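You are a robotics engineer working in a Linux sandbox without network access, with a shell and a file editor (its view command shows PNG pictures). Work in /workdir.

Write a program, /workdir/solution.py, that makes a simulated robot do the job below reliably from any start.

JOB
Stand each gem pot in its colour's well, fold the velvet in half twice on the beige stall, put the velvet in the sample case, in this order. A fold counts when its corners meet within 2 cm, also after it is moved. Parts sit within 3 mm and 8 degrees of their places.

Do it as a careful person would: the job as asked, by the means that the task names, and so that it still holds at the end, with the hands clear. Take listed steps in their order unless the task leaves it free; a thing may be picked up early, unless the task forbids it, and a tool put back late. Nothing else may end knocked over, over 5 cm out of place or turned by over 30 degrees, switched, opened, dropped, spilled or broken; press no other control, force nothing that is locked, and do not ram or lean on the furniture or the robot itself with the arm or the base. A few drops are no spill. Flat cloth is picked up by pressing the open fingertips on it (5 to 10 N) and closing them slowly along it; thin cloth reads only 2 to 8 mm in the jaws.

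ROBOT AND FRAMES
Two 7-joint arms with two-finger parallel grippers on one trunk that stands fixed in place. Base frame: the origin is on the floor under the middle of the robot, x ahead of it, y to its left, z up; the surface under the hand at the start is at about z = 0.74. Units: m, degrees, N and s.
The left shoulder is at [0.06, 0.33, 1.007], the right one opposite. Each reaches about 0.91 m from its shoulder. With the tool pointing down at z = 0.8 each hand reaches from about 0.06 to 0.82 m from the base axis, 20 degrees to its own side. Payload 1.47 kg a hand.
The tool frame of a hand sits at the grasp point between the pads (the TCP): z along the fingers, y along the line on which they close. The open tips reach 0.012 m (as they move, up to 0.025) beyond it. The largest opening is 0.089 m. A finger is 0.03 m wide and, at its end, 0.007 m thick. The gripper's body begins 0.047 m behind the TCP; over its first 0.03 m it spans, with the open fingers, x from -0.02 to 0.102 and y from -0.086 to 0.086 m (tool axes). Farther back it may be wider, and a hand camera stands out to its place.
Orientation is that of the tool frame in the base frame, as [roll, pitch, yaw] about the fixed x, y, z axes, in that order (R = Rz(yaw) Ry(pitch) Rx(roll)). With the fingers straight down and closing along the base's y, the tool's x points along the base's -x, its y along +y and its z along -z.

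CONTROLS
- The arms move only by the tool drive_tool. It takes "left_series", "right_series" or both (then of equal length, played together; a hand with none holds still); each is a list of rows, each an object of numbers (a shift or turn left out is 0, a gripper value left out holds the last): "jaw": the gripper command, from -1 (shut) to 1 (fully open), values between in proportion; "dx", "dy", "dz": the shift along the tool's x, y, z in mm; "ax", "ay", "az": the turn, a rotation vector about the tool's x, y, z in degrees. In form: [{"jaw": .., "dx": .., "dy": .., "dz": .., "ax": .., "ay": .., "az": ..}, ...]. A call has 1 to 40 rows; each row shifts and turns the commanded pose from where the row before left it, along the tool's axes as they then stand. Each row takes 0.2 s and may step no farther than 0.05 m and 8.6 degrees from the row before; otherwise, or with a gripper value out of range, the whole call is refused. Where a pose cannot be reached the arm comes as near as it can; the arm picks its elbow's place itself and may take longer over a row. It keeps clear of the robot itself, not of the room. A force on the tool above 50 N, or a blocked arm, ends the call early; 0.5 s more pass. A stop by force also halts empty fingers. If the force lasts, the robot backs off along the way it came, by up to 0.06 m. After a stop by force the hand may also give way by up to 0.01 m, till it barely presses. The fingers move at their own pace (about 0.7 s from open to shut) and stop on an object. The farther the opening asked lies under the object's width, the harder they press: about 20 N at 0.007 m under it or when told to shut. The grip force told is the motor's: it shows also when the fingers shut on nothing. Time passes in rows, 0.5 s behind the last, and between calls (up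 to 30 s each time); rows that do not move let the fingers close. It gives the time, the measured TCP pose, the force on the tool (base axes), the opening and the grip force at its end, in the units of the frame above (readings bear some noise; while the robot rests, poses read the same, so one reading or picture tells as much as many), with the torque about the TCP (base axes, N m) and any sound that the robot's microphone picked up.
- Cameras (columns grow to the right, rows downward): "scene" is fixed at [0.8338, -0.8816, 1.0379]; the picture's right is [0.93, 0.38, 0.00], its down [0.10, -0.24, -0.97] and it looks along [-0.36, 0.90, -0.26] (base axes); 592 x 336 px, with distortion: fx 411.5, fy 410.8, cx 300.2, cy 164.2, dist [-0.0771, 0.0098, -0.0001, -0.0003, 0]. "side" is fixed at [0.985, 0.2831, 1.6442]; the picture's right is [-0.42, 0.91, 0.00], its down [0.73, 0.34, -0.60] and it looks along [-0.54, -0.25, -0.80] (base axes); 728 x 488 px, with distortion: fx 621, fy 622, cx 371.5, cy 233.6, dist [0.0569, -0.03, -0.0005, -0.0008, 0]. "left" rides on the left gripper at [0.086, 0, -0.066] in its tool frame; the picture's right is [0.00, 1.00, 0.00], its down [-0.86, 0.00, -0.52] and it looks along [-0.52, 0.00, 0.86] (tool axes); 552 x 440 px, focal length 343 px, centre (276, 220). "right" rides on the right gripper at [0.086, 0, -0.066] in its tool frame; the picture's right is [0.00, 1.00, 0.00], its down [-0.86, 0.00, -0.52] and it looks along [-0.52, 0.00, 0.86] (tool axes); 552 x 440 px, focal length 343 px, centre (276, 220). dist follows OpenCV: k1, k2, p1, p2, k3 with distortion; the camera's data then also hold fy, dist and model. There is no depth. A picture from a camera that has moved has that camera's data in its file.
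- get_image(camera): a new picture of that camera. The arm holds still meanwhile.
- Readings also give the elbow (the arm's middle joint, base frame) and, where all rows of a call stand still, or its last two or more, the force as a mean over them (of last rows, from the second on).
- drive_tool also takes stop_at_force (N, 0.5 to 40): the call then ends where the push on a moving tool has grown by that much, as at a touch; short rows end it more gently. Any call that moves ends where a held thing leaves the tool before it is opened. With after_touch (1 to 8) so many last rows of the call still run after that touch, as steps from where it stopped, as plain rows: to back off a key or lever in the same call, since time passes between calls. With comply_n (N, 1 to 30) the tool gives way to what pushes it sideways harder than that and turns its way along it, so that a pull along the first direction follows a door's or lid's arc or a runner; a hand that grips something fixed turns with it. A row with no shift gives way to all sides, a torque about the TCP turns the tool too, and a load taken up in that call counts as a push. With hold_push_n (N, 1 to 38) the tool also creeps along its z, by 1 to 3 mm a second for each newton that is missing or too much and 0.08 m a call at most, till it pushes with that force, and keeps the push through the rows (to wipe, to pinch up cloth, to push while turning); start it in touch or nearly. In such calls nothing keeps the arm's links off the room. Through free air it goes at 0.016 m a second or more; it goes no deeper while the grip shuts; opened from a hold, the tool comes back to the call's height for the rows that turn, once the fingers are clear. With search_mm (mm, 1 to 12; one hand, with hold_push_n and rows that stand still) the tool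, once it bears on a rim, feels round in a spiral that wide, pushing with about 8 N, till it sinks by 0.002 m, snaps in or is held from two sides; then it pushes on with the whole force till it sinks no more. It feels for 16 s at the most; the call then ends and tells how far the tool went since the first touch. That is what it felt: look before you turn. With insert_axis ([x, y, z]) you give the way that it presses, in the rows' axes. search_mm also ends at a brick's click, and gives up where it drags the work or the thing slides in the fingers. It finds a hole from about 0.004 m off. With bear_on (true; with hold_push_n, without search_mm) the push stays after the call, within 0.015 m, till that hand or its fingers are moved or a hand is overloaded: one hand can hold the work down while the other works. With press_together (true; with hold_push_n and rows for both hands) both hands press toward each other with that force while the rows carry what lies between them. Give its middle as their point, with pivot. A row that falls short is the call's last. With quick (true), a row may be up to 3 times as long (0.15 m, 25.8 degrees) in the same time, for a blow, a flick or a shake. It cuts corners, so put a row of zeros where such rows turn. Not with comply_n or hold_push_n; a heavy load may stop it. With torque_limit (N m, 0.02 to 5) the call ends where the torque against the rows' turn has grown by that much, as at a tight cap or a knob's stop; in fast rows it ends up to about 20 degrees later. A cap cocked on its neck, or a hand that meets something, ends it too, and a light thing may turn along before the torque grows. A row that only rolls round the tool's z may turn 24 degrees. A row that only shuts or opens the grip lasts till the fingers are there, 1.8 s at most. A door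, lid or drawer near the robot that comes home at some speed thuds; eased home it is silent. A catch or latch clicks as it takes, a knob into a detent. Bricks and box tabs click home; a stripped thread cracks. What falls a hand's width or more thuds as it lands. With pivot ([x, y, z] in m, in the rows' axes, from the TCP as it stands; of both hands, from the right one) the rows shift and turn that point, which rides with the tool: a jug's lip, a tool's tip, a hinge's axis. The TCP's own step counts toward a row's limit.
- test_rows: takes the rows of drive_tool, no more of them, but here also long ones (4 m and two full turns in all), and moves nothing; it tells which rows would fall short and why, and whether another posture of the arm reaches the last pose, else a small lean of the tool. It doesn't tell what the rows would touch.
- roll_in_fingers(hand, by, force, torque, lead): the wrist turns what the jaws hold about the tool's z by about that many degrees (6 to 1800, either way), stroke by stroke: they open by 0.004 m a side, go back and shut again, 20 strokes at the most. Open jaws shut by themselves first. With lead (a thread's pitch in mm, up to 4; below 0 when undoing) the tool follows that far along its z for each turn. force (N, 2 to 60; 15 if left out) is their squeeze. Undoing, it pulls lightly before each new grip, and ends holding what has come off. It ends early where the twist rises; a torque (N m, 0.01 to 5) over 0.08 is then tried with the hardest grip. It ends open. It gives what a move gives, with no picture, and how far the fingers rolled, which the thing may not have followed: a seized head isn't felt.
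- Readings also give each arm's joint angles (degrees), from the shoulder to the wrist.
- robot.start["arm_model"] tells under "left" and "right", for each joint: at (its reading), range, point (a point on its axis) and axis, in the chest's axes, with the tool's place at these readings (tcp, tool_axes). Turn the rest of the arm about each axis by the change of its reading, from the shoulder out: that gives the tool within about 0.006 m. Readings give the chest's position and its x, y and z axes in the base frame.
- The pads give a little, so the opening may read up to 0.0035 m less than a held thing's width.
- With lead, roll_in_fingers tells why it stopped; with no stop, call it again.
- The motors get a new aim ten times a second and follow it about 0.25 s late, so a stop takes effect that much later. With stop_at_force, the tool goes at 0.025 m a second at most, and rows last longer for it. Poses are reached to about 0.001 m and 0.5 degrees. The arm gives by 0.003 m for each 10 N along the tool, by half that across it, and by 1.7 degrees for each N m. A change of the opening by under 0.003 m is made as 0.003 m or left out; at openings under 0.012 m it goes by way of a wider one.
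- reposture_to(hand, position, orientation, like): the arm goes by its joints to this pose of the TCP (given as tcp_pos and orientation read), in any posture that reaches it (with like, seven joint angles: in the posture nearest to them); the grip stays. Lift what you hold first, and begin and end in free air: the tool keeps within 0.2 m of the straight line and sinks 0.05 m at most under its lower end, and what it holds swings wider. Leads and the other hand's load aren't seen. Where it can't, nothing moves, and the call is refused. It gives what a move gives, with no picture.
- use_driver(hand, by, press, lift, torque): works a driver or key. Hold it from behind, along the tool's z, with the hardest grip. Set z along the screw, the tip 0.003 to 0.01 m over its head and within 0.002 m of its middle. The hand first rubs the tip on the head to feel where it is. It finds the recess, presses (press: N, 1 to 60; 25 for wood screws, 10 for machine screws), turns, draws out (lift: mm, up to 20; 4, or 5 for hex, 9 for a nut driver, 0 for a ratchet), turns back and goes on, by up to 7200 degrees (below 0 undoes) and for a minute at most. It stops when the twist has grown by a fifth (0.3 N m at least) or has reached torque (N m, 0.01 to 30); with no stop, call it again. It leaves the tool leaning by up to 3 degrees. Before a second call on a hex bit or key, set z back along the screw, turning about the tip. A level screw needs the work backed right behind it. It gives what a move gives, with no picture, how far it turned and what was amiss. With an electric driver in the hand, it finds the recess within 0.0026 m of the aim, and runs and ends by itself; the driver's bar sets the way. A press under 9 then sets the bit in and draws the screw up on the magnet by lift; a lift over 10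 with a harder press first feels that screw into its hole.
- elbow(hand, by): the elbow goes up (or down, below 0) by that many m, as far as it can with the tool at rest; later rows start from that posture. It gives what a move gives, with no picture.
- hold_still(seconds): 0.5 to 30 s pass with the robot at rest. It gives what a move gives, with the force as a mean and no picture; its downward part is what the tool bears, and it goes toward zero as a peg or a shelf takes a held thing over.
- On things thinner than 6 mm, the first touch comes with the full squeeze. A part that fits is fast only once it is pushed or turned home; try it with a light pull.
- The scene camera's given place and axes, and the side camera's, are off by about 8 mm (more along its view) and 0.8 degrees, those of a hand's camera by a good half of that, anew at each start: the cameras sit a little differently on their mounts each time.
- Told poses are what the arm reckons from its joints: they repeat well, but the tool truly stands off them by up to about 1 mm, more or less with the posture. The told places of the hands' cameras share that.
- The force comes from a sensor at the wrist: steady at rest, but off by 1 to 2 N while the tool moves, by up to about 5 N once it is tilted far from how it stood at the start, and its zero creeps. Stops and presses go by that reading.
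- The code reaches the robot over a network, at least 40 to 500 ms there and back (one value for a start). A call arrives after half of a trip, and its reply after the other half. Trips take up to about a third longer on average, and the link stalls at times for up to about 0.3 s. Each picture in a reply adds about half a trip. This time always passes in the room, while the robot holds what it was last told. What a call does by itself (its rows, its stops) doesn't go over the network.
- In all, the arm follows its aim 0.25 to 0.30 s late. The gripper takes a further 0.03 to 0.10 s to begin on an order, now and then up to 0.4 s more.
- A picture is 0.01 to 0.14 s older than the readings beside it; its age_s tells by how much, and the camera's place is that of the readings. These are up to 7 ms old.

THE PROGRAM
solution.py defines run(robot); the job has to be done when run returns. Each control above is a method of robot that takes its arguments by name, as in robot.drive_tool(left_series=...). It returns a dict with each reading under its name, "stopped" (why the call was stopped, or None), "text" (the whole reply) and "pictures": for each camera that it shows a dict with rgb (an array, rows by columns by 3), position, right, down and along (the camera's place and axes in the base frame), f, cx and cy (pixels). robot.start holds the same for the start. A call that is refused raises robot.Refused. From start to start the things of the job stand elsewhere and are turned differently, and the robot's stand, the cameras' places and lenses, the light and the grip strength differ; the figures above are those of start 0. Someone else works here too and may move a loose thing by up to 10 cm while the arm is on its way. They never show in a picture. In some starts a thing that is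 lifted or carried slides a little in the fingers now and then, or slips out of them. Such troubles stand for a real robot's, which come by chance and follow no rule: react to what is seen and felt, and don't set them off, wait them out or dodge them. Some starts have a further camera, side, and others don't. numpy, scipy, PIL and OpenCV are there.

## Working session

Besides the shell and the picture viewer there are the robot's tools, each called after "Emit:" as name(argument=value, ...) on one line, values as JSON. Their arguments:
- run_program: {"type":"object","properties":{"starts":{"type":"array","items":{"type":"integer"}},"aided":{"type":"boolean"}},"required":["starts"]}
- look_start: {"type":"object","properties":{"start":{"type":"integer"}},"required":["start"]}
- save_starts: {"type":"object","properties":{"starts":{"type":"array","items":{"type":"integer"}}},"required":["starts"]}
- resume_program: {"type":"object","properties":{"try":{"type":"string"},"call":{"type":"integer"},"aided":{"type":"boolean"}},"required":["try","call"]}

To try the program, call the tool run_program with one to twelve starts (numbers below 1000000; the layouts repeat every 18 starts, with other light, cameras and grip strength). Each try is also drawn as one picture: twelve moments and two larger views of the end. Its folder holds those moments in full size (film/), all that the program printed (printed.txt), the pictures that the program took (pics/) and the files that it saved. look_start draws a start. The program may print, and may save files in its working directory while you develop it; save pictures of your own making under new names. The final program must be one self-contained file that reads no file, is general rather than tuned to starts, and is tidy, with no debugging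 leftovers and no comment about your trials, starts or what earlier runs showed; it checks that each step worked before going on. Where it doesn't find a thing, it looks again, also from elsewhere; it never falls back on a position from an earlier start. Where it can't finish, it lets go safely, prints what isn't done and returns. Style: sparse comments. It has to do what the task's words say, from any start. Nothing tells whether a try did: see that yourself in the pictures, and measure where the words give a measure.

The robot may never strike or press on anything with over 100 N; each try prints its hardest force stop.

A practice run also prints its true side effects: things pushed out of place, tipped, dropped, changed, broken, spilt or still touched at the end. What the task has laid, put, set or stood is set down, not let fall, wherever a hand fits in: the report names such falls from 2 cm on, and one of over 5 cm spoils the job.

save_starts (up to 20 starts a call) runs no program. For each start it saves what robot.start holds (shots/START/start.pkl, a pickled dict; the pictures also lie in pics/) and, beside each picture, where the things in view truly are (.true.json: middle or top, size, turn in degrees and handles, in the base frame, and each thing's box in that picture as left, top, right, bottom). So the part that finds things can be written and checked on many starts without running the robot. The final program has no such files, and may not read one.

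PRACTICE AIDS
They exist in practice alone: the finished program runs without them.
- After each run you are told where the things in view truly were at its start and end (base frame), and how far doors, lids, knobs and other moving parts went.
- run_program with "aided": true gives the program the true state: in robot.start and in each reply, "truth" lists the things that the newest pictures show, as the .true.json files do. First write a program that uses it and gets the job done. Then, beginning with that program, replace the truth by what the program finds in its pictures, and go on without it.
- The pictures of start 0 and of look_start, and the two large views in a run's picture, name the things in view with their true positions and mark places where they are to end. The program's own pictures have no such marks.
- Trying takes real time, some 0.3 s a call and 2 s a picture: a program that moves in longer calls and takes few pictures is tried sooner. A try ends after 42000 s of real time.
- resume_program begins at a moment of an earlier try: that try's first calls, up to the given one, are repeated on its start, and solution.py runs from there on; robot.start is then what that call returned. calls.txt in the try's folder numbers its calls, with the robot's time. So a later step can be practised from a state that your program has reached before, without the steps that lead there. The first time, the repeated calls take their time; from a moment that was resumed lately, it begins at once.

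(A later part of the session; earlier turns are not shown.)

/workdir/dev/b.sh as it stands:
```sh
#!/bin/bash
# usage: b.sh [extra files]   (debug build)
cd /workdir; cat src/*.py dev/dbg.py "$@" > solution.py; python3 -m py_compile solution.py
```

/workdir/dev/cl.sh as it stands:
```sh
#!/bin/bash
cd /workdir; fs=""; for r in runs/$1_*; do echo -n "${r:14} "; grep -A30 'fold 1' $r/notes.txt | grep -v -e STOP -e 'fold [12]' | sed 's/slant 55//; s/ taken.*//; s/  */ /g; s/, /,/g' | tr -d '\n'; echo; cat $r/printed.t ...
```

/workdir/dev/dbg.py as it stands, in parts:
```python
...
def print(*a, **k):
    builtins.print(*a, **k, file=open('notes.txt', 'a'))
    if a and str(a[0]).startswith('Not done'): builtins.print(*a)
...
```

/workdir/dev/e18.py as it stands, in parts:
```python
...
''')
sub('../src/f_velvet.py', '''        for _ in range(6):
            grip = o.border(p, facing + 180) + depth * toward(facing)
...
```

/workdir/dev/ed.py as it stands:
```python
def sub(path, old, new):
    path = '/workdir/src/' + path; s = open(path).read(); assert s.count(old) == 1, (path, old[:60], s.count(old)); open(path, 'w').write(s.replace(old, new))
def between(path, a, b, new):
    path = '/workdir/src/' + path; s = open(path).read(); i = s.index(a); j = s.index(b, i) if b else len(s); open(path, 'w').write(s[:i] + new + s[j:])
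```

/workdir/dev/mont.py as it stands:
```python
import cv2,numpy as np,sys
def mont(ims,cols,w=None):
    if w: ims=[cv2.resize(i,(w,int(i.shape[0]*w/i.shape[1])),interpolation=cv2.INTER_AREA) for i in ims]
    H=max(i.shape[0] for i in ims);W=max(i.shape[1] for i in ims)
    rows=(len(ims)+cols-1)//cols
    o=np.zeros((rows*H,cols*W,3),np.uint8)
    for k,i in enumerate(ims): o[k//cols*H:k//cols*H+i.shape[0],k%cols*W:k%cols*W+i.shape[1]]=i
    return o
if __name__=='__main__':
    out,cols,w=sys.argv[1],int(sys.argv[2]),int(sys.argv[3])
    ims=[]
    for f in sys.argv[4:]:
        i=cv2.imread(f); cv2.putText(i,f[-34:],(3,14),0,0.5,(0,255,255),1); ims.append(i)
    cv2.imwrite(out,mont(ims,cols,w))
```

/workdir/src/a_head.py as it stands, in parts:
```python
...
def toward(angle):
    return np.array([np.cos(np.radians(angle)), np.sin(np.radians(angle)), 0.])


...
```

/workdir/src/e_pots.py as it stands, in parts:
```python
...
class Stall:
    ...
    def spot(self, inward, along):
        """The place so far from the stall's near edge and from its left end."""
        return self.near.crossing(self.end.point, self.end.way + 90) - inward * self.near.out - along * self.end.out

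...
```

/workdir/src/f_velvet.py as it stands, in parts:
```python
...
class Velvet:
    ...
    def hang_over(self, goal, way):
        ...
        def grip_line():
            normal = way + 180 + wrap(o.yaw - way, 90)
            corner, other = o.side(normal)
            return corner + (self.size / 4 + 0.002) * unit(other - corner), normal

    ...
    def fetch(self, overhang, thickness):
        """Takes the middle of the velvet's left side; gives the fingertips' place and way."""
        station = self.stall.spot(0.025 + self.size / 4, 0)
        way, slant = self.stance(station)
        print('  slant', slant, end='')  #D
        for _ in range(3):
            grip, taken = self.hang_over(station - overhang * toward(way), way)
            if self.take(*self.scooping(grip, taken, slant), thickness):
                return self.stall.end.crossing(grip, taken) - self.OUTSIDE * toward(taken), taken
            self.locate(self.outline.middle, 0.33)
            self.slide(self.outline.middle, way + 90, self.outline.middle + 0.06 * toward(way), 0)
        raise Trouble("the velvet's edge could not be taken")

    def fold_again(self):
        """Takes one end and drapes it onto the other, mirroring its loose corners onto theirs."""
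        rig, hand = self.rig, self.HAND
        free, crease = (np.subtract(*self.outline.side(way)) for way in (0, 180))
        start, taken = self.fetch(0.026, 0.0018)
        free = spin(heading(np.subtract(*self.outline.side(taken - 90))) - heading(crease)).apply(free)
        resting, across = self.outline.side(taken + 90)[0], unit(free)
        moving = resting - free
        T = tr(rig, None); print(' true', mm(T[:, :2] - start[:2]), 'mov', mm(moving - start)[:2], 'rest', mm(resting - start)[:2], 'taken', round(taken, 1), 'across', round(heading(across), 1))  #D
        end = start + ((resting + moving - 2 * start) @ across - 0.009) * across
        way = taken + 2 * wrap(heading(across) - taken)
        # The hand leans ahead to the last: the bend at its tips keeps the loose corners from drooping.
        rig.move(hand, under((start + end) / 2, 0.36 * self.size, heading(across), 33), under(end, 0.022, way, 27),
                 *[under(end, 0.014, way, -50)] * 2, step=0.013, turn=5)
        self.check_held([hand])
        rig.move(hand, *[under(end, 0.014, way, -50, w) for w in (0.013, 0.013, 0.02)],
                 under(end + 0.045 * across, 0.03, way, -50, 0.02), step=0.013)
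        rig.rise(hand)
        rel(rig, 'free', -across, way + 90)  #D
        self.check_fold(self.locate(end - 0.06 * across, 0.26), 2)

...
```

Emit:
run_program(starts=[203,227,1009,1012,1014,1015,1018,1020], aided=true)

```text
start 203: the program ran to its end; ended at 560 s after 220 calls; force stops 0; side effects: none; picture: runs/066_start203/film.png
truly, at the start (base frame, m): red gem pot middle [0.539, -0.222, 0.757], turned 74.0 degrees; yellow gem pot middle [0.559, -0.149, 0.757], turned -112.0 degrees; green gem pot middle [0.618, -0.131, 0.757], turned 157.0 degrees; blue gem pot middle [0.465, -0.108, 0.757], turned 157.0 degrees; black gem pot middle [0.389, -0.224, 0.757], turned -34.0 degrees; velvet middle [0.428, 0.125, 0.74], its own corners [[0.261, 0.292, 0.741], [0.264, -0.031, 0.741], [0.586, -0.035, 0.742], [0.584, 0.288, 0.741]], 100% lying open; beige stall top [0.585, -0.09, 0.74], turned -90.0 degrees; sample case top [0.48, -0.405, 0.746], turned -90.0 degrees; sample case middle [0.448, -0.405, 0.755], turned -90.0 degrees
truly, at the end (base frame, m): red gem pot middle [0.337, -0.311, 0.763], turned 80.0 degrees; yellow gem pot middle [0.338, -0.358, 0.763], turned -113.0 degrees; green gem pot middle [0.336, -0.404, 0.763], turned 153.0 degrees; blue gem pot middle [0.337, -0.452, 0.763], turned 153.0 degrees; black gem pot middle [0.337, -0.499, 0.763], turned -34.0 degrees; velvet middle [0.466, -0.396, 0.75], its own corners [[0.386, -0.315, 0.751], [0.392, -0.328, 0.747], [0.387, -0.322, 0.748], [0.389, -0.322, 0.749]], 26% lying open; beige stall top [0.585, -0.09, 0.74], turned -90.0 degrees; sample case top [0.48, -0.405, 0.746], turned -90.0 degrees; sample case middle [0.448, -0.405, 0.755], turned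 -90.0 degrees

start 227: the program ran to its end; ended at 465 s after 203 calls; force stops 0; side effects: none; picture: runs/066_start227/film.png
truly, at the start (base frame, m): red gem pot middle [0.476, -0.143, 0.757], turned 96.0 degrees; yellow gem pot middle [0.624, -0.115, 0.757], turned 88.0 degrees; green gem pot middle [0.696, -0.133, 0.757], turned -112.0 degrees; blue gem pot middle [0.484, -0.073, 0.757], turned 152.0 degrees; black gem pot middle [0.414, -0.119, 0.757], turned -70.0 degrees; velvet middle [0.598, 0.193, 0.74], its own corners [[0.482, 0.399, 0.741], [0.397, 0.087, 0.741], [0.707, -0.004, 0.742], [0.792, 0.308, 0.741]], 100% lying open; beige stall top [0.685, -0.04, 0.74], turned -90.0 degrees; sample case top [0.58, -0.355, 0.746], turned -90.0 degrees; sample case middle [0.548, -0.355, 0.755], turned -90.0 degrees
truly, at the end (base frame, m): red gem pot middle [0.438, -0.26, 0.763], turned 96.0 degrees; yellow gem pot middle [0.438, -0.306, 0.763], turned 88.0 degrees; green gem pot middle [0.437, -0.354, 0.763], turned -112.0 degrees; blue gem pot middle [0.437, -0.401, 0.763], turned 152.0 degrees; black gem pot middle [0.436, -0.447, 0.763], turned -70.0 degrees; velvet middle [0.582, -0.356, 0.75], its own corners [[0.503, -0.284, 0.752], [0.507, -0.28, 0.747], [0.505, -0.271, 0.749], [0.507, -0.286, 0.749]], 28% lying open; beige stall top [0.685, -0.04, 0.74], turned -90.0 degrees; sample case top [0.58, -0.354, 0.746], turned -90.0 degrees; sample case middle [0.548, -0.354, 0.755], turned -90.0 degrees

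start 1009: the program ran to its end; ended at 512 s after 242 calls; force stops 0; side effects: none; picture: runs/066_start1009/film.png
truly, at the start (base frame, m): red gem pot middle [0.37, -0.108, 0.757], turned 71.0 degrees; yellow gem pot middle [0.388, -0.017, 0.757], turned 141.0 degrees; green gem pot middle [0.284, -0.004, 0.757], turned -135.0 degrees; blue gem pot middle [0.645, -0.116, 0.757], turned -135.0 degrees; black gem pot middle [0.588, -0.078, 0.757], turned 169.0 degrees; velvet middle [0.49, 0.246, 0.74], its own corners [[0.351, 0.437, 0.741], [0.303, 0.117, 0.741], [0.622, 0.063, 0.742], [0.669, 0.383, 0.741]], 100% lying open; beige stall top [0.585, 0.01, 0.74], turned -90.0 degrees; sample case top [0.48, -0.305, 0.746], turned -90.0 degrees; sample case middle [0.448, -0.305, 0.755], turned -90.0 degrees
truly, at the end (base frame, m): red gem pot middle [0.337, -0.21, 0.763], turned 66.0 degrees; yellow gem pot middle [0.338, -0.257, 0.763], turned 141.0 degrees; green gem pot middle [0.338, -0.304, 0.763], turned -135.0 degrees; blue gem pot middle [0.338, -0.352, 0.763], turned -134.0 degrees; black gem pot middle [0.337, -0.399, 0.763], turned 169.0 degrees; velvet middle [0.472, -0.304, 0.75], its own corners [[0.396, -0.226, 0.75], [0.395, -0.23, 0.747], [0.395, -0.222, 0.748], [0.398, -0.231, 0.749]], 28% lying open; beige stall top [0.585, 0.01, 0.74], turned -90.0 degrees; sample case top [0.48, -0.305, 0.746], turned -90.0 degrees; sample case middle [0.448, -0.305, 0.755], turned -90.0 degrees

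start 1012: the program ran to its end; ended at 491 s after 259 calls; force stops 0; side effects: none; picture: runs/066_start1012/film.png
truly, at the start (base frame, m): red gem pot middle [0.43, -0.083, 0.757], turned 94.0 degrees; yellow gem pot middle [0.666, -0.091, 0.757], turned -141.0 degrees; green gem pot middle [0.595, -0.114, 0.757], turned -28.0 degrees; blue gem pot middle [0.551, -0.055, 0.757], turned 0.0 degrees; black gem pot middle [0.426, -0.005, 0.757], turned -85.0 degrees; velvet middle [0.501, 0.251, 0.74], its own corners [[0.323, 0.407, 0.741], [0.346, 0.084, 0.741], [0.669, 0.101, 0.742], [0.645, 0.424, 0.741]], 100% lying open; beige stall top [0.635, 0.01, 0.74], turned -90.0 degrees; sample case top [0.53, -0.305, 0.746], turned -90.0 degrees; sample case middle [0.498, -0.305, 0.755], turned -90.0 degrees
truly, at the end (base frame, m): red gem pot middle [0.389, -0.209, 0.763], turned 94.0 degrees; yellow gem pot middle [0.388, -0.256, 0.763], turned -138.0 degrees; green gem pot middle [0.388, -0.303, 0.763], turned -28.0 degrees; blue gem pot middle [0.388, -0.35, 0.763], turned 5.0 degrees; black gem pot middle [0.387, -0.397, 0.763], turned -81.0 degrees; velvet middle [0.53, -0.3, 0.75], its own corners [[0.449, -0.219, 0.752], [0.457, -0.229, 0.747], [0.453, -0.223, 0.748], [0.456, -0.222, 0.749]], 26% lying open; beige stall top [0.635, 0.01, 0.74], turned -90.0 degrees; sample case top [0.53, -0.304, 0.746], turned -90.0 degrees; sample case middle [0.498, -0.304, 0.755], turned -90.0 degrees

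start 1014: the program ran to its end; ended at 397 s after 197 calls; force stops 0; side effects: none; picture: runs/066_start1014/film.png
truly, at the start (base frame, m): red gem pot middle [0.4, -0.097, 0.757], turned 2.0 degrees; yellow gem pot middle [0.428, 0.007, 0.757], turned 117.0 degrees; green gem pot middle [0.497, -0.062, 0.757], turned 164.0 degrees; blue gem pot middle [0.302, -0.047, 0.757], turned -9.0 degrees; black gem pot middle [0.571, -0.004, 0.757], turned 117.0 degrees; velvet middle [0.493, 0.27, 0.74], its own corners [[0.335, 0.445, 0.741], [0.321, 0.122, 0.741], [0.644, 0.102, 0.742], [0.657, 0.425, 0.741]], 100% lying open; beige stall top [0.585, 0.06, 0.74], turned -90.0 degrees; sample case top [0.48, -0.255, 0.746], turned -90.0 degrees; sample case middle [0.448, -0.255, 0.755], turned -90.0 degrees
truly, at the end (base frame, m): red gem pot middle [0.338, -0.161, 0.763], turned 1.0 degrees; yellow gem pot middle [0.338, -0.208, 0.763], turned 116.0 degrees; green gem pot middle [0.338, -0.254, 0.763], turned 164.0 degrees; blue gem pot middle [0.338, -0.302, 0.763], turned -12.0 degrees; black gem pot middle [0.337, -0.349, 0.763], turned 116.0 degrees; velvet middle [0.475, -0.26, 0.75], its own corners [[0.392, -0.187, 0.752], [0.398, -0.188, 0.747], [0.398, -0.179, 0.749], [0.401, -0.186, 0.749]], 27% lying open; beige stall top [0.585, 0.06, 0.74], turned -90.0 degrees; sample case top [0.48, -0.255, 0.746], turned -90.0 degrees; sample case middle [0.448, -0.255, 0.755], turned -90.0 degrees

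start 1015: the program ran to its end; ended at 609 s after 274 calls; force stops 0; side effects: none; picture: runs/066_start1015/film.png
truly, at the start (base frame, m): red gem pot middle [0.553, -0.074, 0.757], turned -138.0 degrees; yellow gem pot middle [0.466, -0.109, 0.757], turned 13.0 degrees; green gem pot middle [0.491, -0.2, 0.757], turned -8.0 degrees; blue gem pot middle [0.371, -0.101, 0.757], turned 75.0 degrees; black gem pot middle [0.612, -0.199, 0.757], turned -77.0 degrees; velvet middle [0.481, 0.211, 0.74], its own corners [[0.383, 0.426, 0.741], [0.272, 0.122, 0.741], [0.573, 0.005, 0.741], [0.684, 0.309, 0.741]], 100% lying open; beige stall top [0.585, -0.04, 0.74], turned -90.0 degrees; sample case top [0.48, -0.355, 0.746], turned -90.0 degrees; sample case middle [0.448, -0.355, 0.755], turned -90.0 degrees; bracelet roll middle [0.87, -0.43, 0.776], turned -89.0 degrees
truly, at the end (base frame, m): red gem pot middle [0.338, -0.261, 0.763], turned 170.0 degrees; yellow gem pot middle [0.338, -0.308, 0.763], turned 13.0 degrees; green gem pot middle [0.338, -0.355, 0.763], turned -8.0 degrees; blue gem pot middle [0.338, -0.402, 0.763], turned 75.0 degrees; black gem pot middle [0.337, -0.449, 0.763], turned -81.0 degrees; velvet middle [0.473, -0.352, 0.75], its own corners [[0.386, -0.289, 0.751], [0.393, -0.278, 0.747], [0.391, -0.275, 0.749], [0.39, -0.29, 0.749]], 28% lying open; beige stall top [0.585, -0.04, 0.74], turned -90.0 degrees; sample case top [0.48, -0.355, 0.746], turned -90.0 degrees; sample case middle [0.448, -0.355, 0.755], turned -90.0 degrees

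start 1018: the program ran to its end; ended at 453 s after 185 calls; force stops 0; side effects: none; picture: runs/066_start1018/film.png
truly, at the start (base frame, m): red gem pot middle [0.687, 0.049, 0.757], turned -117.0 degrees; yellow gem pot middle [0.487, -0.008, 0.757], turned -77.0 degrees; green gem pot middle [0.338, -0.052, 0.757], turned 94.0 degrees; blue gem pot middle [0.422, 0.111, 0.757], turned 75.0 degrees; black gem pot middle [0.508, 0.088, 0.757], turned -22.0 degrees; velvet middle [0.495, 0.316, 0.74], its own corners [[0.314, 0.468, 0.741], [0.344, 0.146, 0.741], [0.666, 0.17, 0.742], [0.636, 0.492, 0.741]], 100% lying open; beige stall top [0.635, 0.11, 0.74], turned -90.0 degrees; sample case top [0.53, -0.205, 0.746], turned -90.0 degrees; sample case middle [0.498, -0.205, 0.755], turned -90.0 degrees
truly, at the end (base frame, m): red gem pot middle [0.387, -0.11, 0.763], turned 153.0 degrees; yellow gem pot middle [0.387, -0.157, 0.763], turned -78.0 degrees; green gem pot middle [0.387, -0.204, 0.763], turned 94.0 degrees; blue gem pot middle [0.387, -0.251, 0.763], turned 75.0 degrees; black gem pot middle [0.388, -0.299, 0.763], turned -22.0 degrees; velvet middle [0.534, -0.203, 0.75], its own corners [[0.449, -0.123, 0.751], [0.461, -0.132, 0.747], [0.458, -0.128, 0.748], [0.456, -0.123, 0.749]], 26% lying open; beige stall top [0.635, 0.11, 0.74], turned -90.0 degrees; sample case top [0.53, -0.205, 0.746], turned -90.0 degrees; sample case middle [0.498, -0.205, 0.755], turned -90.0 degrees

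start 1020: the program ran to its end; ended at 500 s after 216 calls; force stops 0; side effects: none; picture: runs/066_start1020/film.png
truly, at the start (base frame, m): red gem pot middle [0.531, -0.157, 0.757], turned -53.0 degrees; yellow gem pot middle [0.364, -0.097, 0.757], turned -3.0 degrees; green gem pot middle [0.422, -0.102, 0.757], turned 77.0 degrees; blue gem pot middle [0.418, -0.191, 0.757], turned 154.0 degrees; black gem pot middle [0.568, -0.096, 0.757], turned -64.0 degrees; velvet middle [0.459, 0.165, 0.74], its own corners [[0.295, 0.335, 0.741], [0.292, 0.011, 0.741], [0.615, 0.002, 0.742], [0.618, 0.325, 0.741]], 100% lying open; beige stall top [0.535, -0.04, 0.74], turned -90.0 degrees; sample case top [0.43, -0.355, 0.746], turned -90.0 degrees; sample case middle [0.398, -0.355, 0.755], turned -90.0 degrees
truly, at the end (base frame, m): red gem pot middle [0.287, -0.259, 0.763], turned -53.0 degrees; yellow gem pot middle [0.288, -0.307, 0.763], turned -4.0 degrees; green gem pot middle [0.287, -0.353, 0.763], turned 77.0 degrees; blue gem pot middle [0.286, -0.401, 0.763], turned 151.0 degrees; black gem pot middle [0.287, -0.448, 0.763], turned -63.0 degrees; velvet middle [0.431, -0.353, 0.75], its own corners [[0.355, -0.272, 0.751], [0.354, -0.281, 0.747], [0.355, -0.273, 0.748], [0.357, -0.278, 0.749]], 27% lying open; beige stall top [0.535, -0.04, 0.74], turned -90.0 degrees; sample case top [0.43, -0.355, 0.746], turned -90.0 degrees; sample case middle [0.398, -0.354, 0.755], turned -90.0 degrees
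```

```bash
cd /workdir && dev/cl.sh 066
```

```text
1009  over [2,0] 0.0 short 13 took 2.3 28.0 true [[80,25],[80,-299],[80,-304],[78,19]] mov [81,21] rest [81,-304] | free s[-2,-1,5,-3] t[0,1,1,-2] SP 9 top 31 over [0,-2] 1.1 short 2 took 12.4 24.3 | near s[4,-1,-6,3] t[-1,2,2,-3] SP 10 tow 30 0 | free s[-1,3,-5,4] t[0,1,1,-2] SP 10 top 32 in bay [75,85] [-95,-82]
1012  over [2,-1] 0.0 short 14 took 2.1 28.5 true [[79,27],[81,-296],[82,-301],[77,22]] mov [80,22] rest [81,-300] | free s[2,-3,1,1] t[0,1,2,-4] SP 7 top 28 over [0,-3] 0.4 short 1 took 9.9 26.9 | near s[-5,5,1,-1] t[2,0,2,-4] SP 10 tow 40 0 | free s[-4,6,0,-1] t[5,-3,1,-2] SP 14 top 31 in bay [84,87] [-86,-78]
1014  over [1,-1] -0.1 short 15 took 2.5 28.0 true [[80,26],[84,-298],[83,-303],[79,20]] mov [81,23] rest [83,-302] | free s[-1,-1,4,-3] t[1,2,0,-2] SP 8 top 28 tow 30 0 over [-1,-2] 1.3 short 7 took 11.5 27.0 | near s[1,2,-5,1] t[0,1,1,-3] SP 7 tow 30 0 | free s[2,3,-6,1] t[5,-1,-1,-4] SP 10 top 35 in bay [78,80] [-90,-92]
1015  over [-1,0] -0.5 short 14 took 2.3 27.3 true [[79,27],[86,-296],[86,-301],[78,22]] mov [79,25] rest [86,-299] | free s[-3,2,6,-5] t[-1,1,1,-2] SP 11 top 27 tow 40 0 over [1,-2] 1.0 short 1 took 4.0 27.3 | near s[7,-4,-9,7] t[1,0,0,-2] SP 16 tow 40 0 | free s[6,-5,-8,7] t[4,-3,-1,0] SP 15 top 31 in bay [83,96] [-96,-81]
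1018  over [3,-2] 0.4 short 13 took 2.2 27.8 true [[77,27],[79,-295],[79,-301],[78,21]] mov [80,22] rest [81,-303] | free s[5,-7,-1,3] t[0,0,0,-1] SP 13 top 32 tow 30 0 slant 45 over [-2,-2] -0.5 short 1 took 3.7 18.9 | near s[-4,6,1,-3] t[3,-1,-1,-2] SP 12 tow 30 0 | free s[-4,6,2,-4] t[7,-5,-2,0] SP 16 top 30 in bay [88,84] [-82,-82]
1020  refused left [228,435,966] from [308,476,870] refused left [228,435,966] from [319,491,894] refused left [228,435,966] from [327,503,913] travel short left [228,435,966] None over [3,0] 0.0 short 14 took 2.5 28.1 true [[80,27],[84,-296],[82,-303],[80,20]] mov [78,23] rest [83,-302] | free s[-1,-1,5,-3] t[1,1,-1,0] SP 8 top 32 tow 30 0 over [0,-1] 1.1 short 3 took 12.3 24.3 | near s[2,1,-6,3] t[1,2,0,-1] SP 9 tow 30 0 | free s[-4,5,-3,2] t[0,1,0,-2] SP 10 top 33 in bay [85,83] [-83,-83]
203  over [4,0] 0.2 short 13 took 2.3 28.2 true [[81,27],[81,-297],[82,-302],[79,21]] mov [80,23] rest [81,-301] | free s[1,-3,2,-1] t[0,1,0,-1] SP 5 top 33 over [-1,-1] 0.5 short 0 took 11.6 24.9 | near s[0,2,-3,1] t[0,0,1,-1] SP 5 tow 50 0 | free s[-7,6,0,0] t[3,-4,2,-1] SP 15 top 33 in bay [73,91] [-95,-74]
227  over [4,-1] 0.7 short 13 took 2.4 27.8 true [[79,25],[79,-299],[79,-304],[78,19]] mov [80,22] rest [79,-303] | free s[-2,0,5,-4] t[-1,1,1,-1] SP 10 top 29 tow 54 3 over [0,-2] 0.3 short 3 took 10.5 28.2 | near s[7,-3,-8,4] t[0,1,2,-3] SP 15 tow 54 3 | free s[4,-1,-8,6] t[2,-2,2,-2] SP 15 top 29 in bay [74,104] [-112,-84] | free s[4,0,-9,6] t[3,-1,1,-1] SP 15 top 29 in bay [88,85] [-86,-86]
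```

View /tmp/m.png

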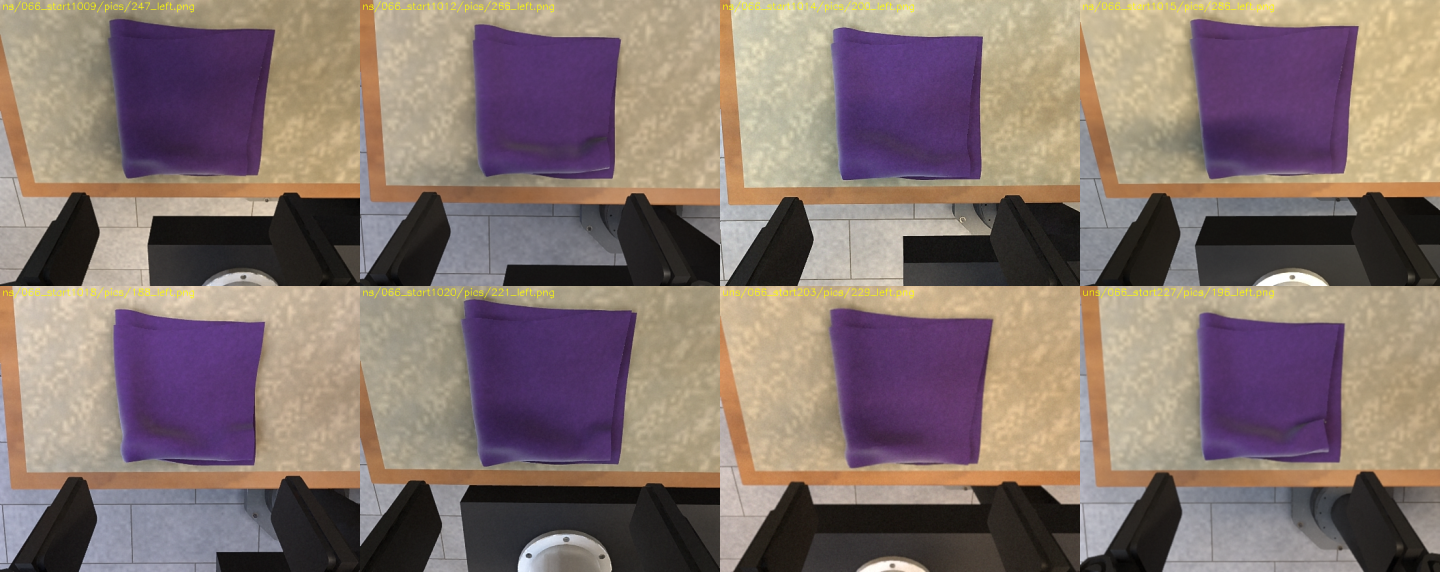

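```bash
cd /workdir && cat > dev/t_m0.py <<'EOF'
import glob, re, numpy as np, sys
rows=[]
for r in sorted(sum([glob.glob(f'/workdir/runs/{k}_*') for k in sys.argv[1:]], [])):
    try: n=open(r+'/notes.txt').read()
    except: continue
    m=re.search(r'short (\d+) took \S+ \S+ true (\[\[.*\]\]) mov (\[.*?\]) rest (\[.*?\])', n); s=re.findall(r'(?:free|near) s(\S+) t(\S+) SP (\d+)', n)
    if not m or len(s)<3: continue
    T,mov,rest=(np.array(eval(m.group(i))) for i in (2,3,4)); S=[np.array(eval(x[0])) for x in s]; U=[np.array(eval(x[1])) for x in s]
    f=lambda a:(a[0]+a[3]-a[1]-a[2])/2
    took=re.findall(r'took (\S+)', n)[-1]
    rows.append((r[14:], int(m.group(1)), T[2,1]-rest[1], mov[1]-rest[1], T[1:3,1].mean(), mov[1]+rest[1], f(S[0]), -f(S[1]), -f(S[2]), U[0][0]-U[0][1], U[2][0]-U[2][1], float(took)))
    print(*rows[-1])
A=np.array([r[1:] for r in rows]); print(A.mean(0).round(1), A.std(0).round(1))
X=np.c_[np.ones(len(A)), A[:,3]+300, A[:,4]+280]; c=np.linalg.lstsq(X,A[:,5],rcond=None)[0]; print(c.round(2), (A[:,5]-X@c).std().round(1))
EOF
python3 dev/t_m0.py 056 060 066
```

```text
056_start203 13 0 325 -300.0 -281 -2.0 0.5 5.5 -3 2 11.6
056_start212 10 0 325 -302.0 -283 -3.5 -3.5 1.0 -2 0 12.5
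056_start213 16 -1 326 -300.0 -278 -5.0 -7.0 -2.0 0 6 12.0
056_start214 13 2 325 -298.0 -281 -1.5 -0.0 5.5 0 6 12.2
056_start215 14 0 325 -299.5 -281 -2.0 -2.0 4.5 0 2 12.0
056_start216 12 0 325 -300.5 -281 -3.5 -5.0 1.5 -1 6 12.4
056_start217 11 1 326 -301.0 -284 -2.5 -1.0 4.0 0 2 12.5
056_start218 12 1 325 -299.0 -281 0.5 0.5 6.0 -1 3 12.2
056_start219 10 0 324 -300.5 -282 -3.5 -5.0 3.0 2 6 12.4
056_start220 12 0 323 -297.5 -279 -1.0 2.0 5.0 -1 9 12.0
056_start226 12 2 325 -299.0 -283 -1.5 -0.0 4.5 2 5 11.9
056_start227 10 -2 324 -302.0 -282 -5.0 -6.5 -5.5 0 5 11.9
060_start1009 15 -2 326 -302.0 -280 -6.0 -9.5 -10.0 -1 2 11.2
060_start1014 16 1 327 -299.0 -279 11.5 11.5 15.0 -2 5 3.6
060_start1015 11 -1 324 -300.5 -280 -5.0 -6.5 0.5 3 4 12.4
060_start1019 11 1 323 -299.5 -283 -0.5 1.5 6.5 -1 7 12.0
066_start1009 13 0 325 -301.5 -283 -4.5 -7.0 -2.5 -1 -1 12.4
066_start1012 14 -1 322 -298.5 -278 2.5 6.0 5.5 -1 8 9.9
066_start1014 15 -1 325 -300.5 -279 -3.5 -2.5 -3.0 -1 6 11.5
066_start1015 14 -2 324 -298.5 -274 -8.0 -13.5 -13.0 -2 7 4.0
066_start1018 13 2 325 -298.0 -281 8.0 7.0 8.0 0 12 3.7
066_start1020 14 -1 325 -299.5 -279 -4.0 -5.0 2.0 0 -1 12.3
066_start203 13 -1 324 -299.5 -278 0.5 -1.0 6.5 -1 7 11.6
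066_start227 13 -1 325 -301.5 -281 -5.5 -11.0 -9.5 -2 4 10.5
[ 1.280e+01 -1.000e-01  3.247e+02 -2.999e+02 -2.805e+02 -1.900e+00
 -2.400e+00  1.600e+00 -5.000e-01  4.700e+00  1.090e+01] [1.7 1.2 1.1 1.3 2.2 4.2 5.6 6.3 1.4 3.1 2.8]
[-2.37  2.1  -0.59] 3.4
```

```bash
cd /workdir/dev && python3 - <<'EOF'
from ed import *
sub('f_velvet.py', "(self.size / 4 + 0.002) * unit", "(self.size / 4 + 0.007) * unit")
sub('f_velvet.py', "self.stall.spot(0.025 + self.size / 4, 0)", "self.stall.spot(0.022 + self.size / 4, 0)")
sub('f_velvet.py', "@ across - 0.009) * across", "@ across - 0.007) * across + 0.004 * toward(taken - 90)")
EOF
./b.sh; sed -i 's/s\/ taken.\*\/\/;/s\/ true.*\/\/; s\/over .[-0-9, ]*. [-0-9.]*\/\/;/' cl.sh; cat cl.sh
```

```text
#!/bin/bash
cd /workdir; fs=""; for r in runs/$1_*; do echo -n "${r:14} "; grep -A30 'fold 1' $r/notes.txt | grep -v -e STOP -e 'fold [12]' | sed 's/slant 55//; s/ true.*//; s/over .[-0-9, ]*. [-0-9.]*//; s/  */ /g; s/, /,/g' | tr -d '\n'; echo; cat $r/printed.txt; l=($(ls $r/pics/*left.png | tail -4)); fs="$fs ${l[0]}"; done; python3 dev/mont.py /tmp/m.png 4 360 $fs
```

Emit:
run_program(starts=[203,227,1012,1015,1018,1021,1022,1024], aided=true)

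```text
start 203: the program ran to its end; ended at 521 s after 203 calls; force stops 0; side effects: none; picture: runs/067_start203/film.png
truly, at the start (base frame, m): red gem pot middle [0.539, -0.222, 0.757], turned 74.0 degrees; yellow gem pot middle [0.559, -0.149, 0.757], turned -112.0 degrees; green gem pot middle [0.618, -0.131, 0.757], turned 157.0 degrees; blue gem pot middle [0.465, -0.108, 0.757], turned 157.0 degrees; black gem pot middle [0.389, -0.224, 0.757], turned -34.0 degrees; velvet middle [0.428, 0.125, 0.74], its own corners [[0.261, 0.292, 0.741], [0.264, -0.031, 0.741], [0.586, -0.035, 0.742], [0.584, 0.288, 0.741]], 100% lying open; beige stall top [0.585, -0.09, 0.74], turned -90.0 degrees; sample case top [0.48, -0.405, 0.746], turned -90.0 degrees; sample case middle [0.448, -0.405, 0.755], turned -90.0 degrees
truly, at the end (base frame, m): red gem pot middle [0.337, -0.31, 0.763], turned 75.0 degrees; yellow gem pot middle [0.337, -0.357, 0.763], turned -113.0 degrees; green gem pot middle [0.337, -0.404, 0.763], turned 156.0 degrees; blue gem pot middle [0.337, -0.451, 0.763], turned 155.0 degrees; black gem pot middle [0.337, -0.498, 0.763], turned -34.0 degrees; velvet middle [0.469, -0.396, 0.75], its own corners [[0.398, -0.31, 0.75], [0.394, -0.322, 0.747], [0.394, -0.316, 0.748], [0.402, -0.316, 0.749]], 27% lying open; beige stall top [0.585, -0.09, 0.74], turned -90.0 degrees; sample case top [0.48, -0.405, 0.746], turned -90.0 degrees; sample case middle [0.448, -0.405, 0.755], turned -90.0 degrees

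start 227: the program ran to its end; ended at 484 s after 213 calls; force stops 0; side effects: none; picture: runs/067_start227/film.png
truly, at the start (base frame, m): red gem pot middle [0.476, -0.143, 0.757], turned 96.0 degrees; yellow gem pot middle [0.624, -0.115, 0.757], turned 88.0 degrees; green gem pot middle [0.696, -0.133, 0.757], turned -112.0 degrees; blue gem pot middle [0.484, -0.073, 0.757], turned 152.0 degrees; black gem pot middle [0.414, -0.119, 0.757], turned -70.0 degrees; velvet middle [0.598, 0.193, 0.74], its own corners [[0.482, 0.399, 0.741], [0.397, 0.087, 0.741], [0.707, -0.004, 0.742], [0.792, 0.308, 0.741]], 100% lying open; beige stall top [0.685, -0.04, 0.74], turned -90.0 degrees; sample case top [0.58, -0.355, 0.746], turned -90.0 degrees; sample case middle [0.548, -0.355, 0.755], turned -90.0 degrees
truly, at the end (base frame, m): red gem pot middle [0.438, -0.26, 0.763], turned 91.0 degrees; yellow gem pot middle [0.438, -0.308, 0.763], turned 88.0 degrees; green gem pot middle [0.438, -0.355, 0.763], turned -113.0 degrees; blue gem pot middle [0.438, -0.401, 0.763], turned 152.0 degrees; black gem pot middle [0.438, -0.448, 0.763], turned -70.0 degrees; velvet middle [0.581, -0.354, 0.75], its own corners [[0.506, -0.274, 0.752], [0.503, -0.281, 0.747], [0.502, -0.275, 0.749], [0.512, -0.275, 0.749]], 27% lying open; beige stall top [0.685, -0.04, 0.74], turned -90.0 degrees; sample case top [0.58, -0.355, 0.746], turned -90.0 degrees; sample case middle [0.548, -0.355, 0.755], turned -90.0 degrees

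start 1012: the program ran to its end; ended at 452 s after 236 calls; force stops 0; side effects: none; picture: runs/067_start1012/film.png
truly, at the start (base frame, m): red gem pot middle [0.43, -0.083, 0.757], turned 94.0 degrees; yellow gem pot middle [0.666, -0.091, 0.757], turned -141.0 degrees; green gem pot middle [0.595, -0.114, 0.757], turned -28.0 degrees; blue gem pot middle [0.551, -0.055, 0.757], turned 0.0 degrees; black gem pot middle [0.426, -0.005, 0.757], turned -85.0 degrees; velvet middle [0.501, 0.251, 0.74], its own corners [[0.323, 0.407, 0.741], [0.346, 0.084, 0.741], [0.669, 0.101, 0.742], [0.645, 0.424, 0.741]], 100% lying open; beige stall top [0.635, 0.01, 0.74], turned -90.0 degrees; sample case top [0.53, -0.305, 0.746], turned -90.0 degrees; sample case middle [0.498, -0.305, 0.755], turned -90.0 degrees
truly, at the end (base frame, m): red gem pot middle [0.388, -0.21, 0.763], turned 96.0 degrees; yellow gem pot middle [0.388, -0.257, 0.763], turned -134.0 degrees; green gem pot middle [0.388, -0.305, 0.763], turned -28.0 degrees; blue gem pot middle [0.388, -0.351, 0.763], turned 7.0 degrees; black gem pot middle [0.388, -0.398, 0.763], turned -86.0 degrees; velvet middle [0.523, -0.305, 0.75], its own corners [[0.451, -0.222, 0.752], [0.448, -0.23, 0.747], [0.448, -0.222, 0.748], [0.457, -0.225, 0.749]], 26% lying open; beige stall top [0.635, 0.01, 0.74], turned -90.0 degrees; sample case top [0.53, -0.305, 0.746], turned -90.0 degrees; sample case middle [0.498, -0.305, 0.755], turned -90.0 degrees

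start 1015: the program ran to its end; ended at 429 s after 185 calls; force stops 0; side effects: none; picture: runs/067_start1015/film.png
truly, at the start (base frame, m): red gem pot middle [0.553, -0.074, 0.757], turned -138.0 degrees; yellow gem pot middle [0.466, -0.109, 0.757], turned 13.0 degrees; green gem pot middle [0.491, -0.2, 0.757], turned -8.0 degrees; blue gem pot middle [0.371, -0.101, 0.757], turned 75.0 degrees; black gem pot middle [0.612, -0.199, 0.757], turned -77.0 degrees; velvet middle [0.481, 0.211, 0.74], its own corners [[0.383, 0.426, 0.741], [0.272, 0.122, 0.741], [0.573, 0.005, 0.741], [0.684, 0.309, 0.741]], 100% lying open; beige stall top [0.585, -0.04, 0.74], turned -90.0 degrees; sample case top [0.48, -0.355, 0.746], turned -90.0 degrees; sample case middle [0.448, -0.355, 0.755], turned -90.0 degrees; bracelet roll middle [0.87, -0.43, 0.776], turned -89.0 degrees
truly, at the end (base frame, m): red gem pot middle [0.338, -0.261, 0.763], turned -138.0 degrees; yellow gem pot middle [0.338, -0.308, 0.763], turned 13.0 degrees; green gem pot middle [0.338, -0.355, 0.763], turned -8.0 degrees; blue gem pot middle [0.337, -0.402, 0.763], turned 75.0 degrees; black gem pot middle [0.337, -0.45, 0.763], turned -78.0 degrees; velvet middle [0.473, -0.34, 0.75], its own corners [[0.398, -0.259, 0.751], [0.399, -0.265, 0.747], [0.398, -0.259, 0.749], [0.404, -0.261, 0.749]], 27% lying open; beige stall top [0.585, -0.04, 0.74], turned -90.0 degrees; sample case top [0.48, -0.355, 0.746], turned -90.0 degrees; sample case middle [0.448, -0.355, 0.755], turned -90.0 degrees

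start 1018: the program ran to its end; ended at 321 s after 143 calls; force stops 0; side effects: none; picture: runs/067_start1018/film.png
truly, at the start (base frame, m): red gem pot middle [0.687, 0.049, 0.757], turned -117.0 degrees; yellow gem pot middle [0.487, -0.008, 0.757], turned -77.0 degrees; green gem pot middle [0.338, -0.052, 0.757], turned 94.0 degrees; blue gem pot middle [0.422, 0.111, 0.757], turned 75.0 degrees; black gem pot middle [0.508, 0.088, 0.757], turned -22.0 degrees; velvet middle [0.495, 0.316, 0.74], its own corners [[0.314, 0.468, 0.741], [0.344, 0.146, 0.741], [0.666, 0.17, 0.742], [0.636, 0.492, 0.741]], 100% lying open; beige stall top [0.635, 0.11, 0.74], turned -90.0 degrees; sample case top [0.53, -0.205, 0.746], turned -90.0 degrees; sample case middle [0.498, -0.205, 0.755], turned -90.0 degrees
truly, at the end (base frame, m): red gem pot middle [0.687, 0.049, 0.757], turned -117.0 degrees; yellow gem pot middle [0.187, -0.041, 0.061], turned -133.0 degrees; green gem pot middle [0.387, -0.205, 0.763], turned 97.0 degrees; blue gem pot middle [0.422, 0.111, 0.757], turned 75.0 degrees; black gem pot middle [0.508, 0.088, 0.757], turned -22.0 degrees; velvet middle [0.495, 0.316, 0.74], its own corners [[0.314, 0.468, 0.741], [0.344, 0.146, 0.741], [0.666, 0.17, 0.742], [0.636, 0.492, 0.741]], 100% lying open; beige stall top [0.635, 0.11, 0.74], turned -90.0 degrees; sample case top [0.53, -0.205, 0.746], turned -90.0 degrees; sample case middle [0.498, -0.205, 0.755], turned -90.0 degrees
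Not done: standing the gem pots in their wells, the first fold, the second fold, putting the velvet in the case (the yellow pot was not found).

start 1021: the program ran to its end; ended at 404 s after 195 calls; force stops 0; side effects: none; picture: runs/067_start1021/film.png
truly, at the start (base frame, m): red gem pot middle [0.412, -0.092, 0.757], turned -159.0 degrees; yellow gem pot middle [0.388, 0.006, 0.757], turned -83.0 degrees; green gem pot middle [0.476, -0.086, 0.757], turned 120.0 degrees; blue gem pot middle [0.577, -0.032, 0.757], turned 16.0 degrees; black gem pot middle [0.601, -0.134, 0.757], turned 156.0 degrees; velvet middle [0.43, 0.221, 0.74], its own corners [[0.241, 0.363, 0.741], [0.288, 0.043, 0.741], [0.608, 0.084, 0.742], [0.561, 0.404, 0.741]], 100% lying open; beige stall top [0.585, 0.01, 0.74], turned -90.0 degrees; sample case top [0.48, -0.305, 0.746], turned -90.0 degrees; sample case middle [0.448, -0.305, 0.755], turned -90.0 degrees
truly, at the end (base frame, m): red gem pot middle [0.338, -0.21, 0.763], turned -159.0 degrees; yellow gem pot middle [0.338, -0.257, 0.763], turned -83.0 degrees; green gem pot middle [0.338, -0.304, 0.763], turned 120.0 degrees; blue gem pot middle [0.337, -0.351, 0.763], turned 16.0 degrees; black gem pot middle [0.337, -0.397, 0.763], turned 155.0 degrees; velvet middle [0.476, -0.296, 0.75], its own corners [[0.402, -0.217, 0.751], [0.397, -0.224, 0.747], [0.396, -0.219, 0.748], [0.405, -0.219, 0.749]], 26% lying open; beige stall top [0.585, 0.01, 0.74], turned -90.0 degrees; sample case top [0.48, -0.305, 0.746], turned -90.0 degrees; sample case middle [0.448, -0.304, 0.755], turned -90.0 degrees

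start 1022: the program ran to its end; ended at 444 s after 215 calls; force stops 0; side effects: none; picture: runs/067_start1022/film.png
truly, at the start (base frame, m): red gem pot middle [0.548, -0.095, 0.757], turned -148.0 degrees; yellow gem pot middle [0.379, -0.052, 0.757], turned 45.0 degrees; green gem pot middle [0.478, 0.017, 0.757], turned -8.0 degrees; blue gem pot middle [0.395, 0.032, 0.757], turned 175.0 degrees; black gem pot middle [0.573, -0.002, 0.757], turned -45.0 degrees; velvet middle [0.469, 0.314, 0.74], its own corners [[0.378, 0.532, 0.741], [0.257, 0.232, 0.741], [0.554, 0.106, 0.742], [0.675, 0.405, 0.741]], 100% lying open; beige stall top [0.585, 0.06, 0.74], turned -90.0 degrees; sample case top [0.48, -0.255, 0.746], turned -90.0 degrees; sample case middle [0.448, -0.255, 0.755], turned -90.0 degrees
truly, at the end (base frame, m): red gem pot middle [0.337, -0.161, 0.763], turned -151.0 degrees; yellow gem pot middle [0.338, -0.208, 0.763], turned 45.0 degrees; green gem pot middle [0.338, -0.255, 0.763], turned -8.0 degrees; blue gem pot middle [0.338, -0.303, 0.763], turned 174.0 degrees; black gem pot middle [0.338, -0.349, 0.763], turned -45.0 degrees; velvet middle [0.47, -0.252, 0.75], its own corners [[0.392, -0.18, 0.752], [0.386, -0.186, 0.747], [0.383, -0.18, 0.748], [0.395, -0.18, 0.749]], 27% lying open; beige stall top [0.585, 0.06, 0.74], turned -90.0 degrees; sample case top [0.48, -0.255, 0.746], turned -90.0 degrees; sample case middle [0.448, -0.255, 0.755], turned -90.0 degrees

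start 1024: the program ran to its end; ended at 412 s after 194 calls; force stops 0; side effects: none; picture: runs/067_start1024/film.png
truly, at the start (base frame, m): red gem pot middle [0.765, -0.116, 0.757], turned 177.0 degrees; yellow gem pot middle [0.702, -0.055, 0.757], turned -60.0 degrees; green gem pot middle [0.598, -0.038, 0.757], turned -23.0 degrees; blue gem pot middle [0.571, -0.097, 0.757], turned -174.0 degrees; black gem pot middle [0.5, -0.081, 0.757], turned 59.0 degrees; velvet middle [0.617, 0.24, 0.74], its own corners [[0.425, 0.378, 0.741], [0.479, 0.059, 0.741], [0.799, 0.108, 0.742], [0.744, 0.426, 0.741]], 100% lying open; beige stall top [0.735, 0.01, 0.74], turned -90.0 degrees; sample case top [0.63, -0.305, 0.746], turned -90.0 degrees; sample case middle [0.598, -0.305, 0.755], turned -90.0 degrees
truly, at the end (base frame, m): red gem pot middle [0.488, -0.21, 0.763], turned 84.0 degrees; yellow gem pot middle [0.488, -0.257, 0.763], turned -105.0 degrees; green gem pot middle [0.488, -0.304, 0.763], turned -23.0 degrees; blue gem pot middle [0.488, -0.351, 0.763], turned -174.0 degrees; black gem pot middle [0.488, -0.399, 0.763], turned 59.0 degrees; velvet middle [0.62, -0.294, 0.751], its own corners [[0.541, -0.213, 0.75], [0.545, -0.226, 0.747], [0.541, -0.219, 0.748], [0.546, -0.218, 0.749]], 26% lying open; beige stall top [0.735, 0.01, 0.74], turned -90.0 degrees; sample case top [0.63, -0.305, 0.746], turned -90.0 degrees; sample case middle [0.598, -0.305, 0.755], turned -90.0 degrees
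```

```bash
cd /workdir && dev/cl.sh 067
```

```text
1012  short 14 took 2.3 27.7 | free s[2,-3,2,-1] t[-3,4,4,-4] SP 9 top 30 tow 40 0 short 2 took 12.0 28.5 | near s[-2,4,-3,1] t[-3,4,4,-5] SP 10 tow 40 0 refused left [360,550,990] from [528,-295,870] | free s[-3,5,-3,0] t[0,3,3,-6] SP 10 top 33 in bay [79,85] [-99,-82]
1015  short 12 took 2.3 26.8 | free s[-1,-2,3,-1] t[-1,3,3,-4] SP 8 top 28 tow 40 0 short 0 took 11.5 24.8 | near s[0,3,-3,1] t[-1,3,2,-5] SP 8 tow 40 0 | free s[-2,4,-2,0] t[2,1,2,-4] SP 7 top 34 in bay [77,98] [-96,-66]
1018 
Not done: standing the gem pots in their wells, the first fold, the second fold, putting the velvet in the case (the yellow pot was not found).
1021  short 13 took 2.4 23.2 | free s[0,-2,3,-1] t[-3,5,4,-5] SP 10 top 31 short 1 took 12.0 22.3 | near s[-1,3,-2,-1] t[-3,5,4,-6] SP 11 tow 30 0 | free s[-3,4,-1,-1] t[-2,3,4,-5] SP 10 top 34 in bay [80,93] [-88,-76]
1022  short 12 took 2.4 27.1 | free s[-1,-1,4,-2] t[-5,6,5,-5] SP 11 top 30 tow 30 0 short 3 took 10.4 25.6 | near s[1,4,-3,-1] t[-5,6,6,-7] SP 13 tow 30 0 | free s[-2,5,-2,-2] t[-3,3,6,-6] SP 12 top 33 in bay [79,95] [-96,-85]
1024  short 15 took 2.3 28.1 | free s[2,-3,2,0] t[-3,3,3,-4] SP 9 top 31 tow 54 7 short 2 took 11.3 28.0 | near s[-2,4,-2,0] t[-1,3,3,-4] SP 9 tow 54 7 | free s[-6,7,0,-1] t[2,-2,2,-3] SP 14 top 37 in bay [75,94] [-95,-73]
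203  short 12 took 2.3 27.8 | free s[1,-3,2,0] t[-3,4,3,-5] SP 9 top 29 tow 50 0 short 1 took 12.0 27.1 | near s[-4,5,-1,0] t[-3,4,4,-5] SP 12 tow 50 0 | free s[-6,6,0,0] t[-1,3,3,-5] SP 13 top 34 in bay [79,97] [-97,-73]
227  short 13 took 2.4 27.7 | free s[-1,-1,4,-2] t[-3,5,3,-5] SP 10 top 29 tow 54 3 short 3 took 10.9 26.3 | near s[2,2,-3,-1] t[-2,5,4,-5] SP 11 tow 54 3 | free s[-2,4,-1,-2] t[1,2,4,-5] SP 9 top 32 in bay [64,98] [-115,-85] | free s[-2,5,-1,-1] t[0,3,4,-6] SP 11 top 30 in bay [87,85] [-86,-85]
```

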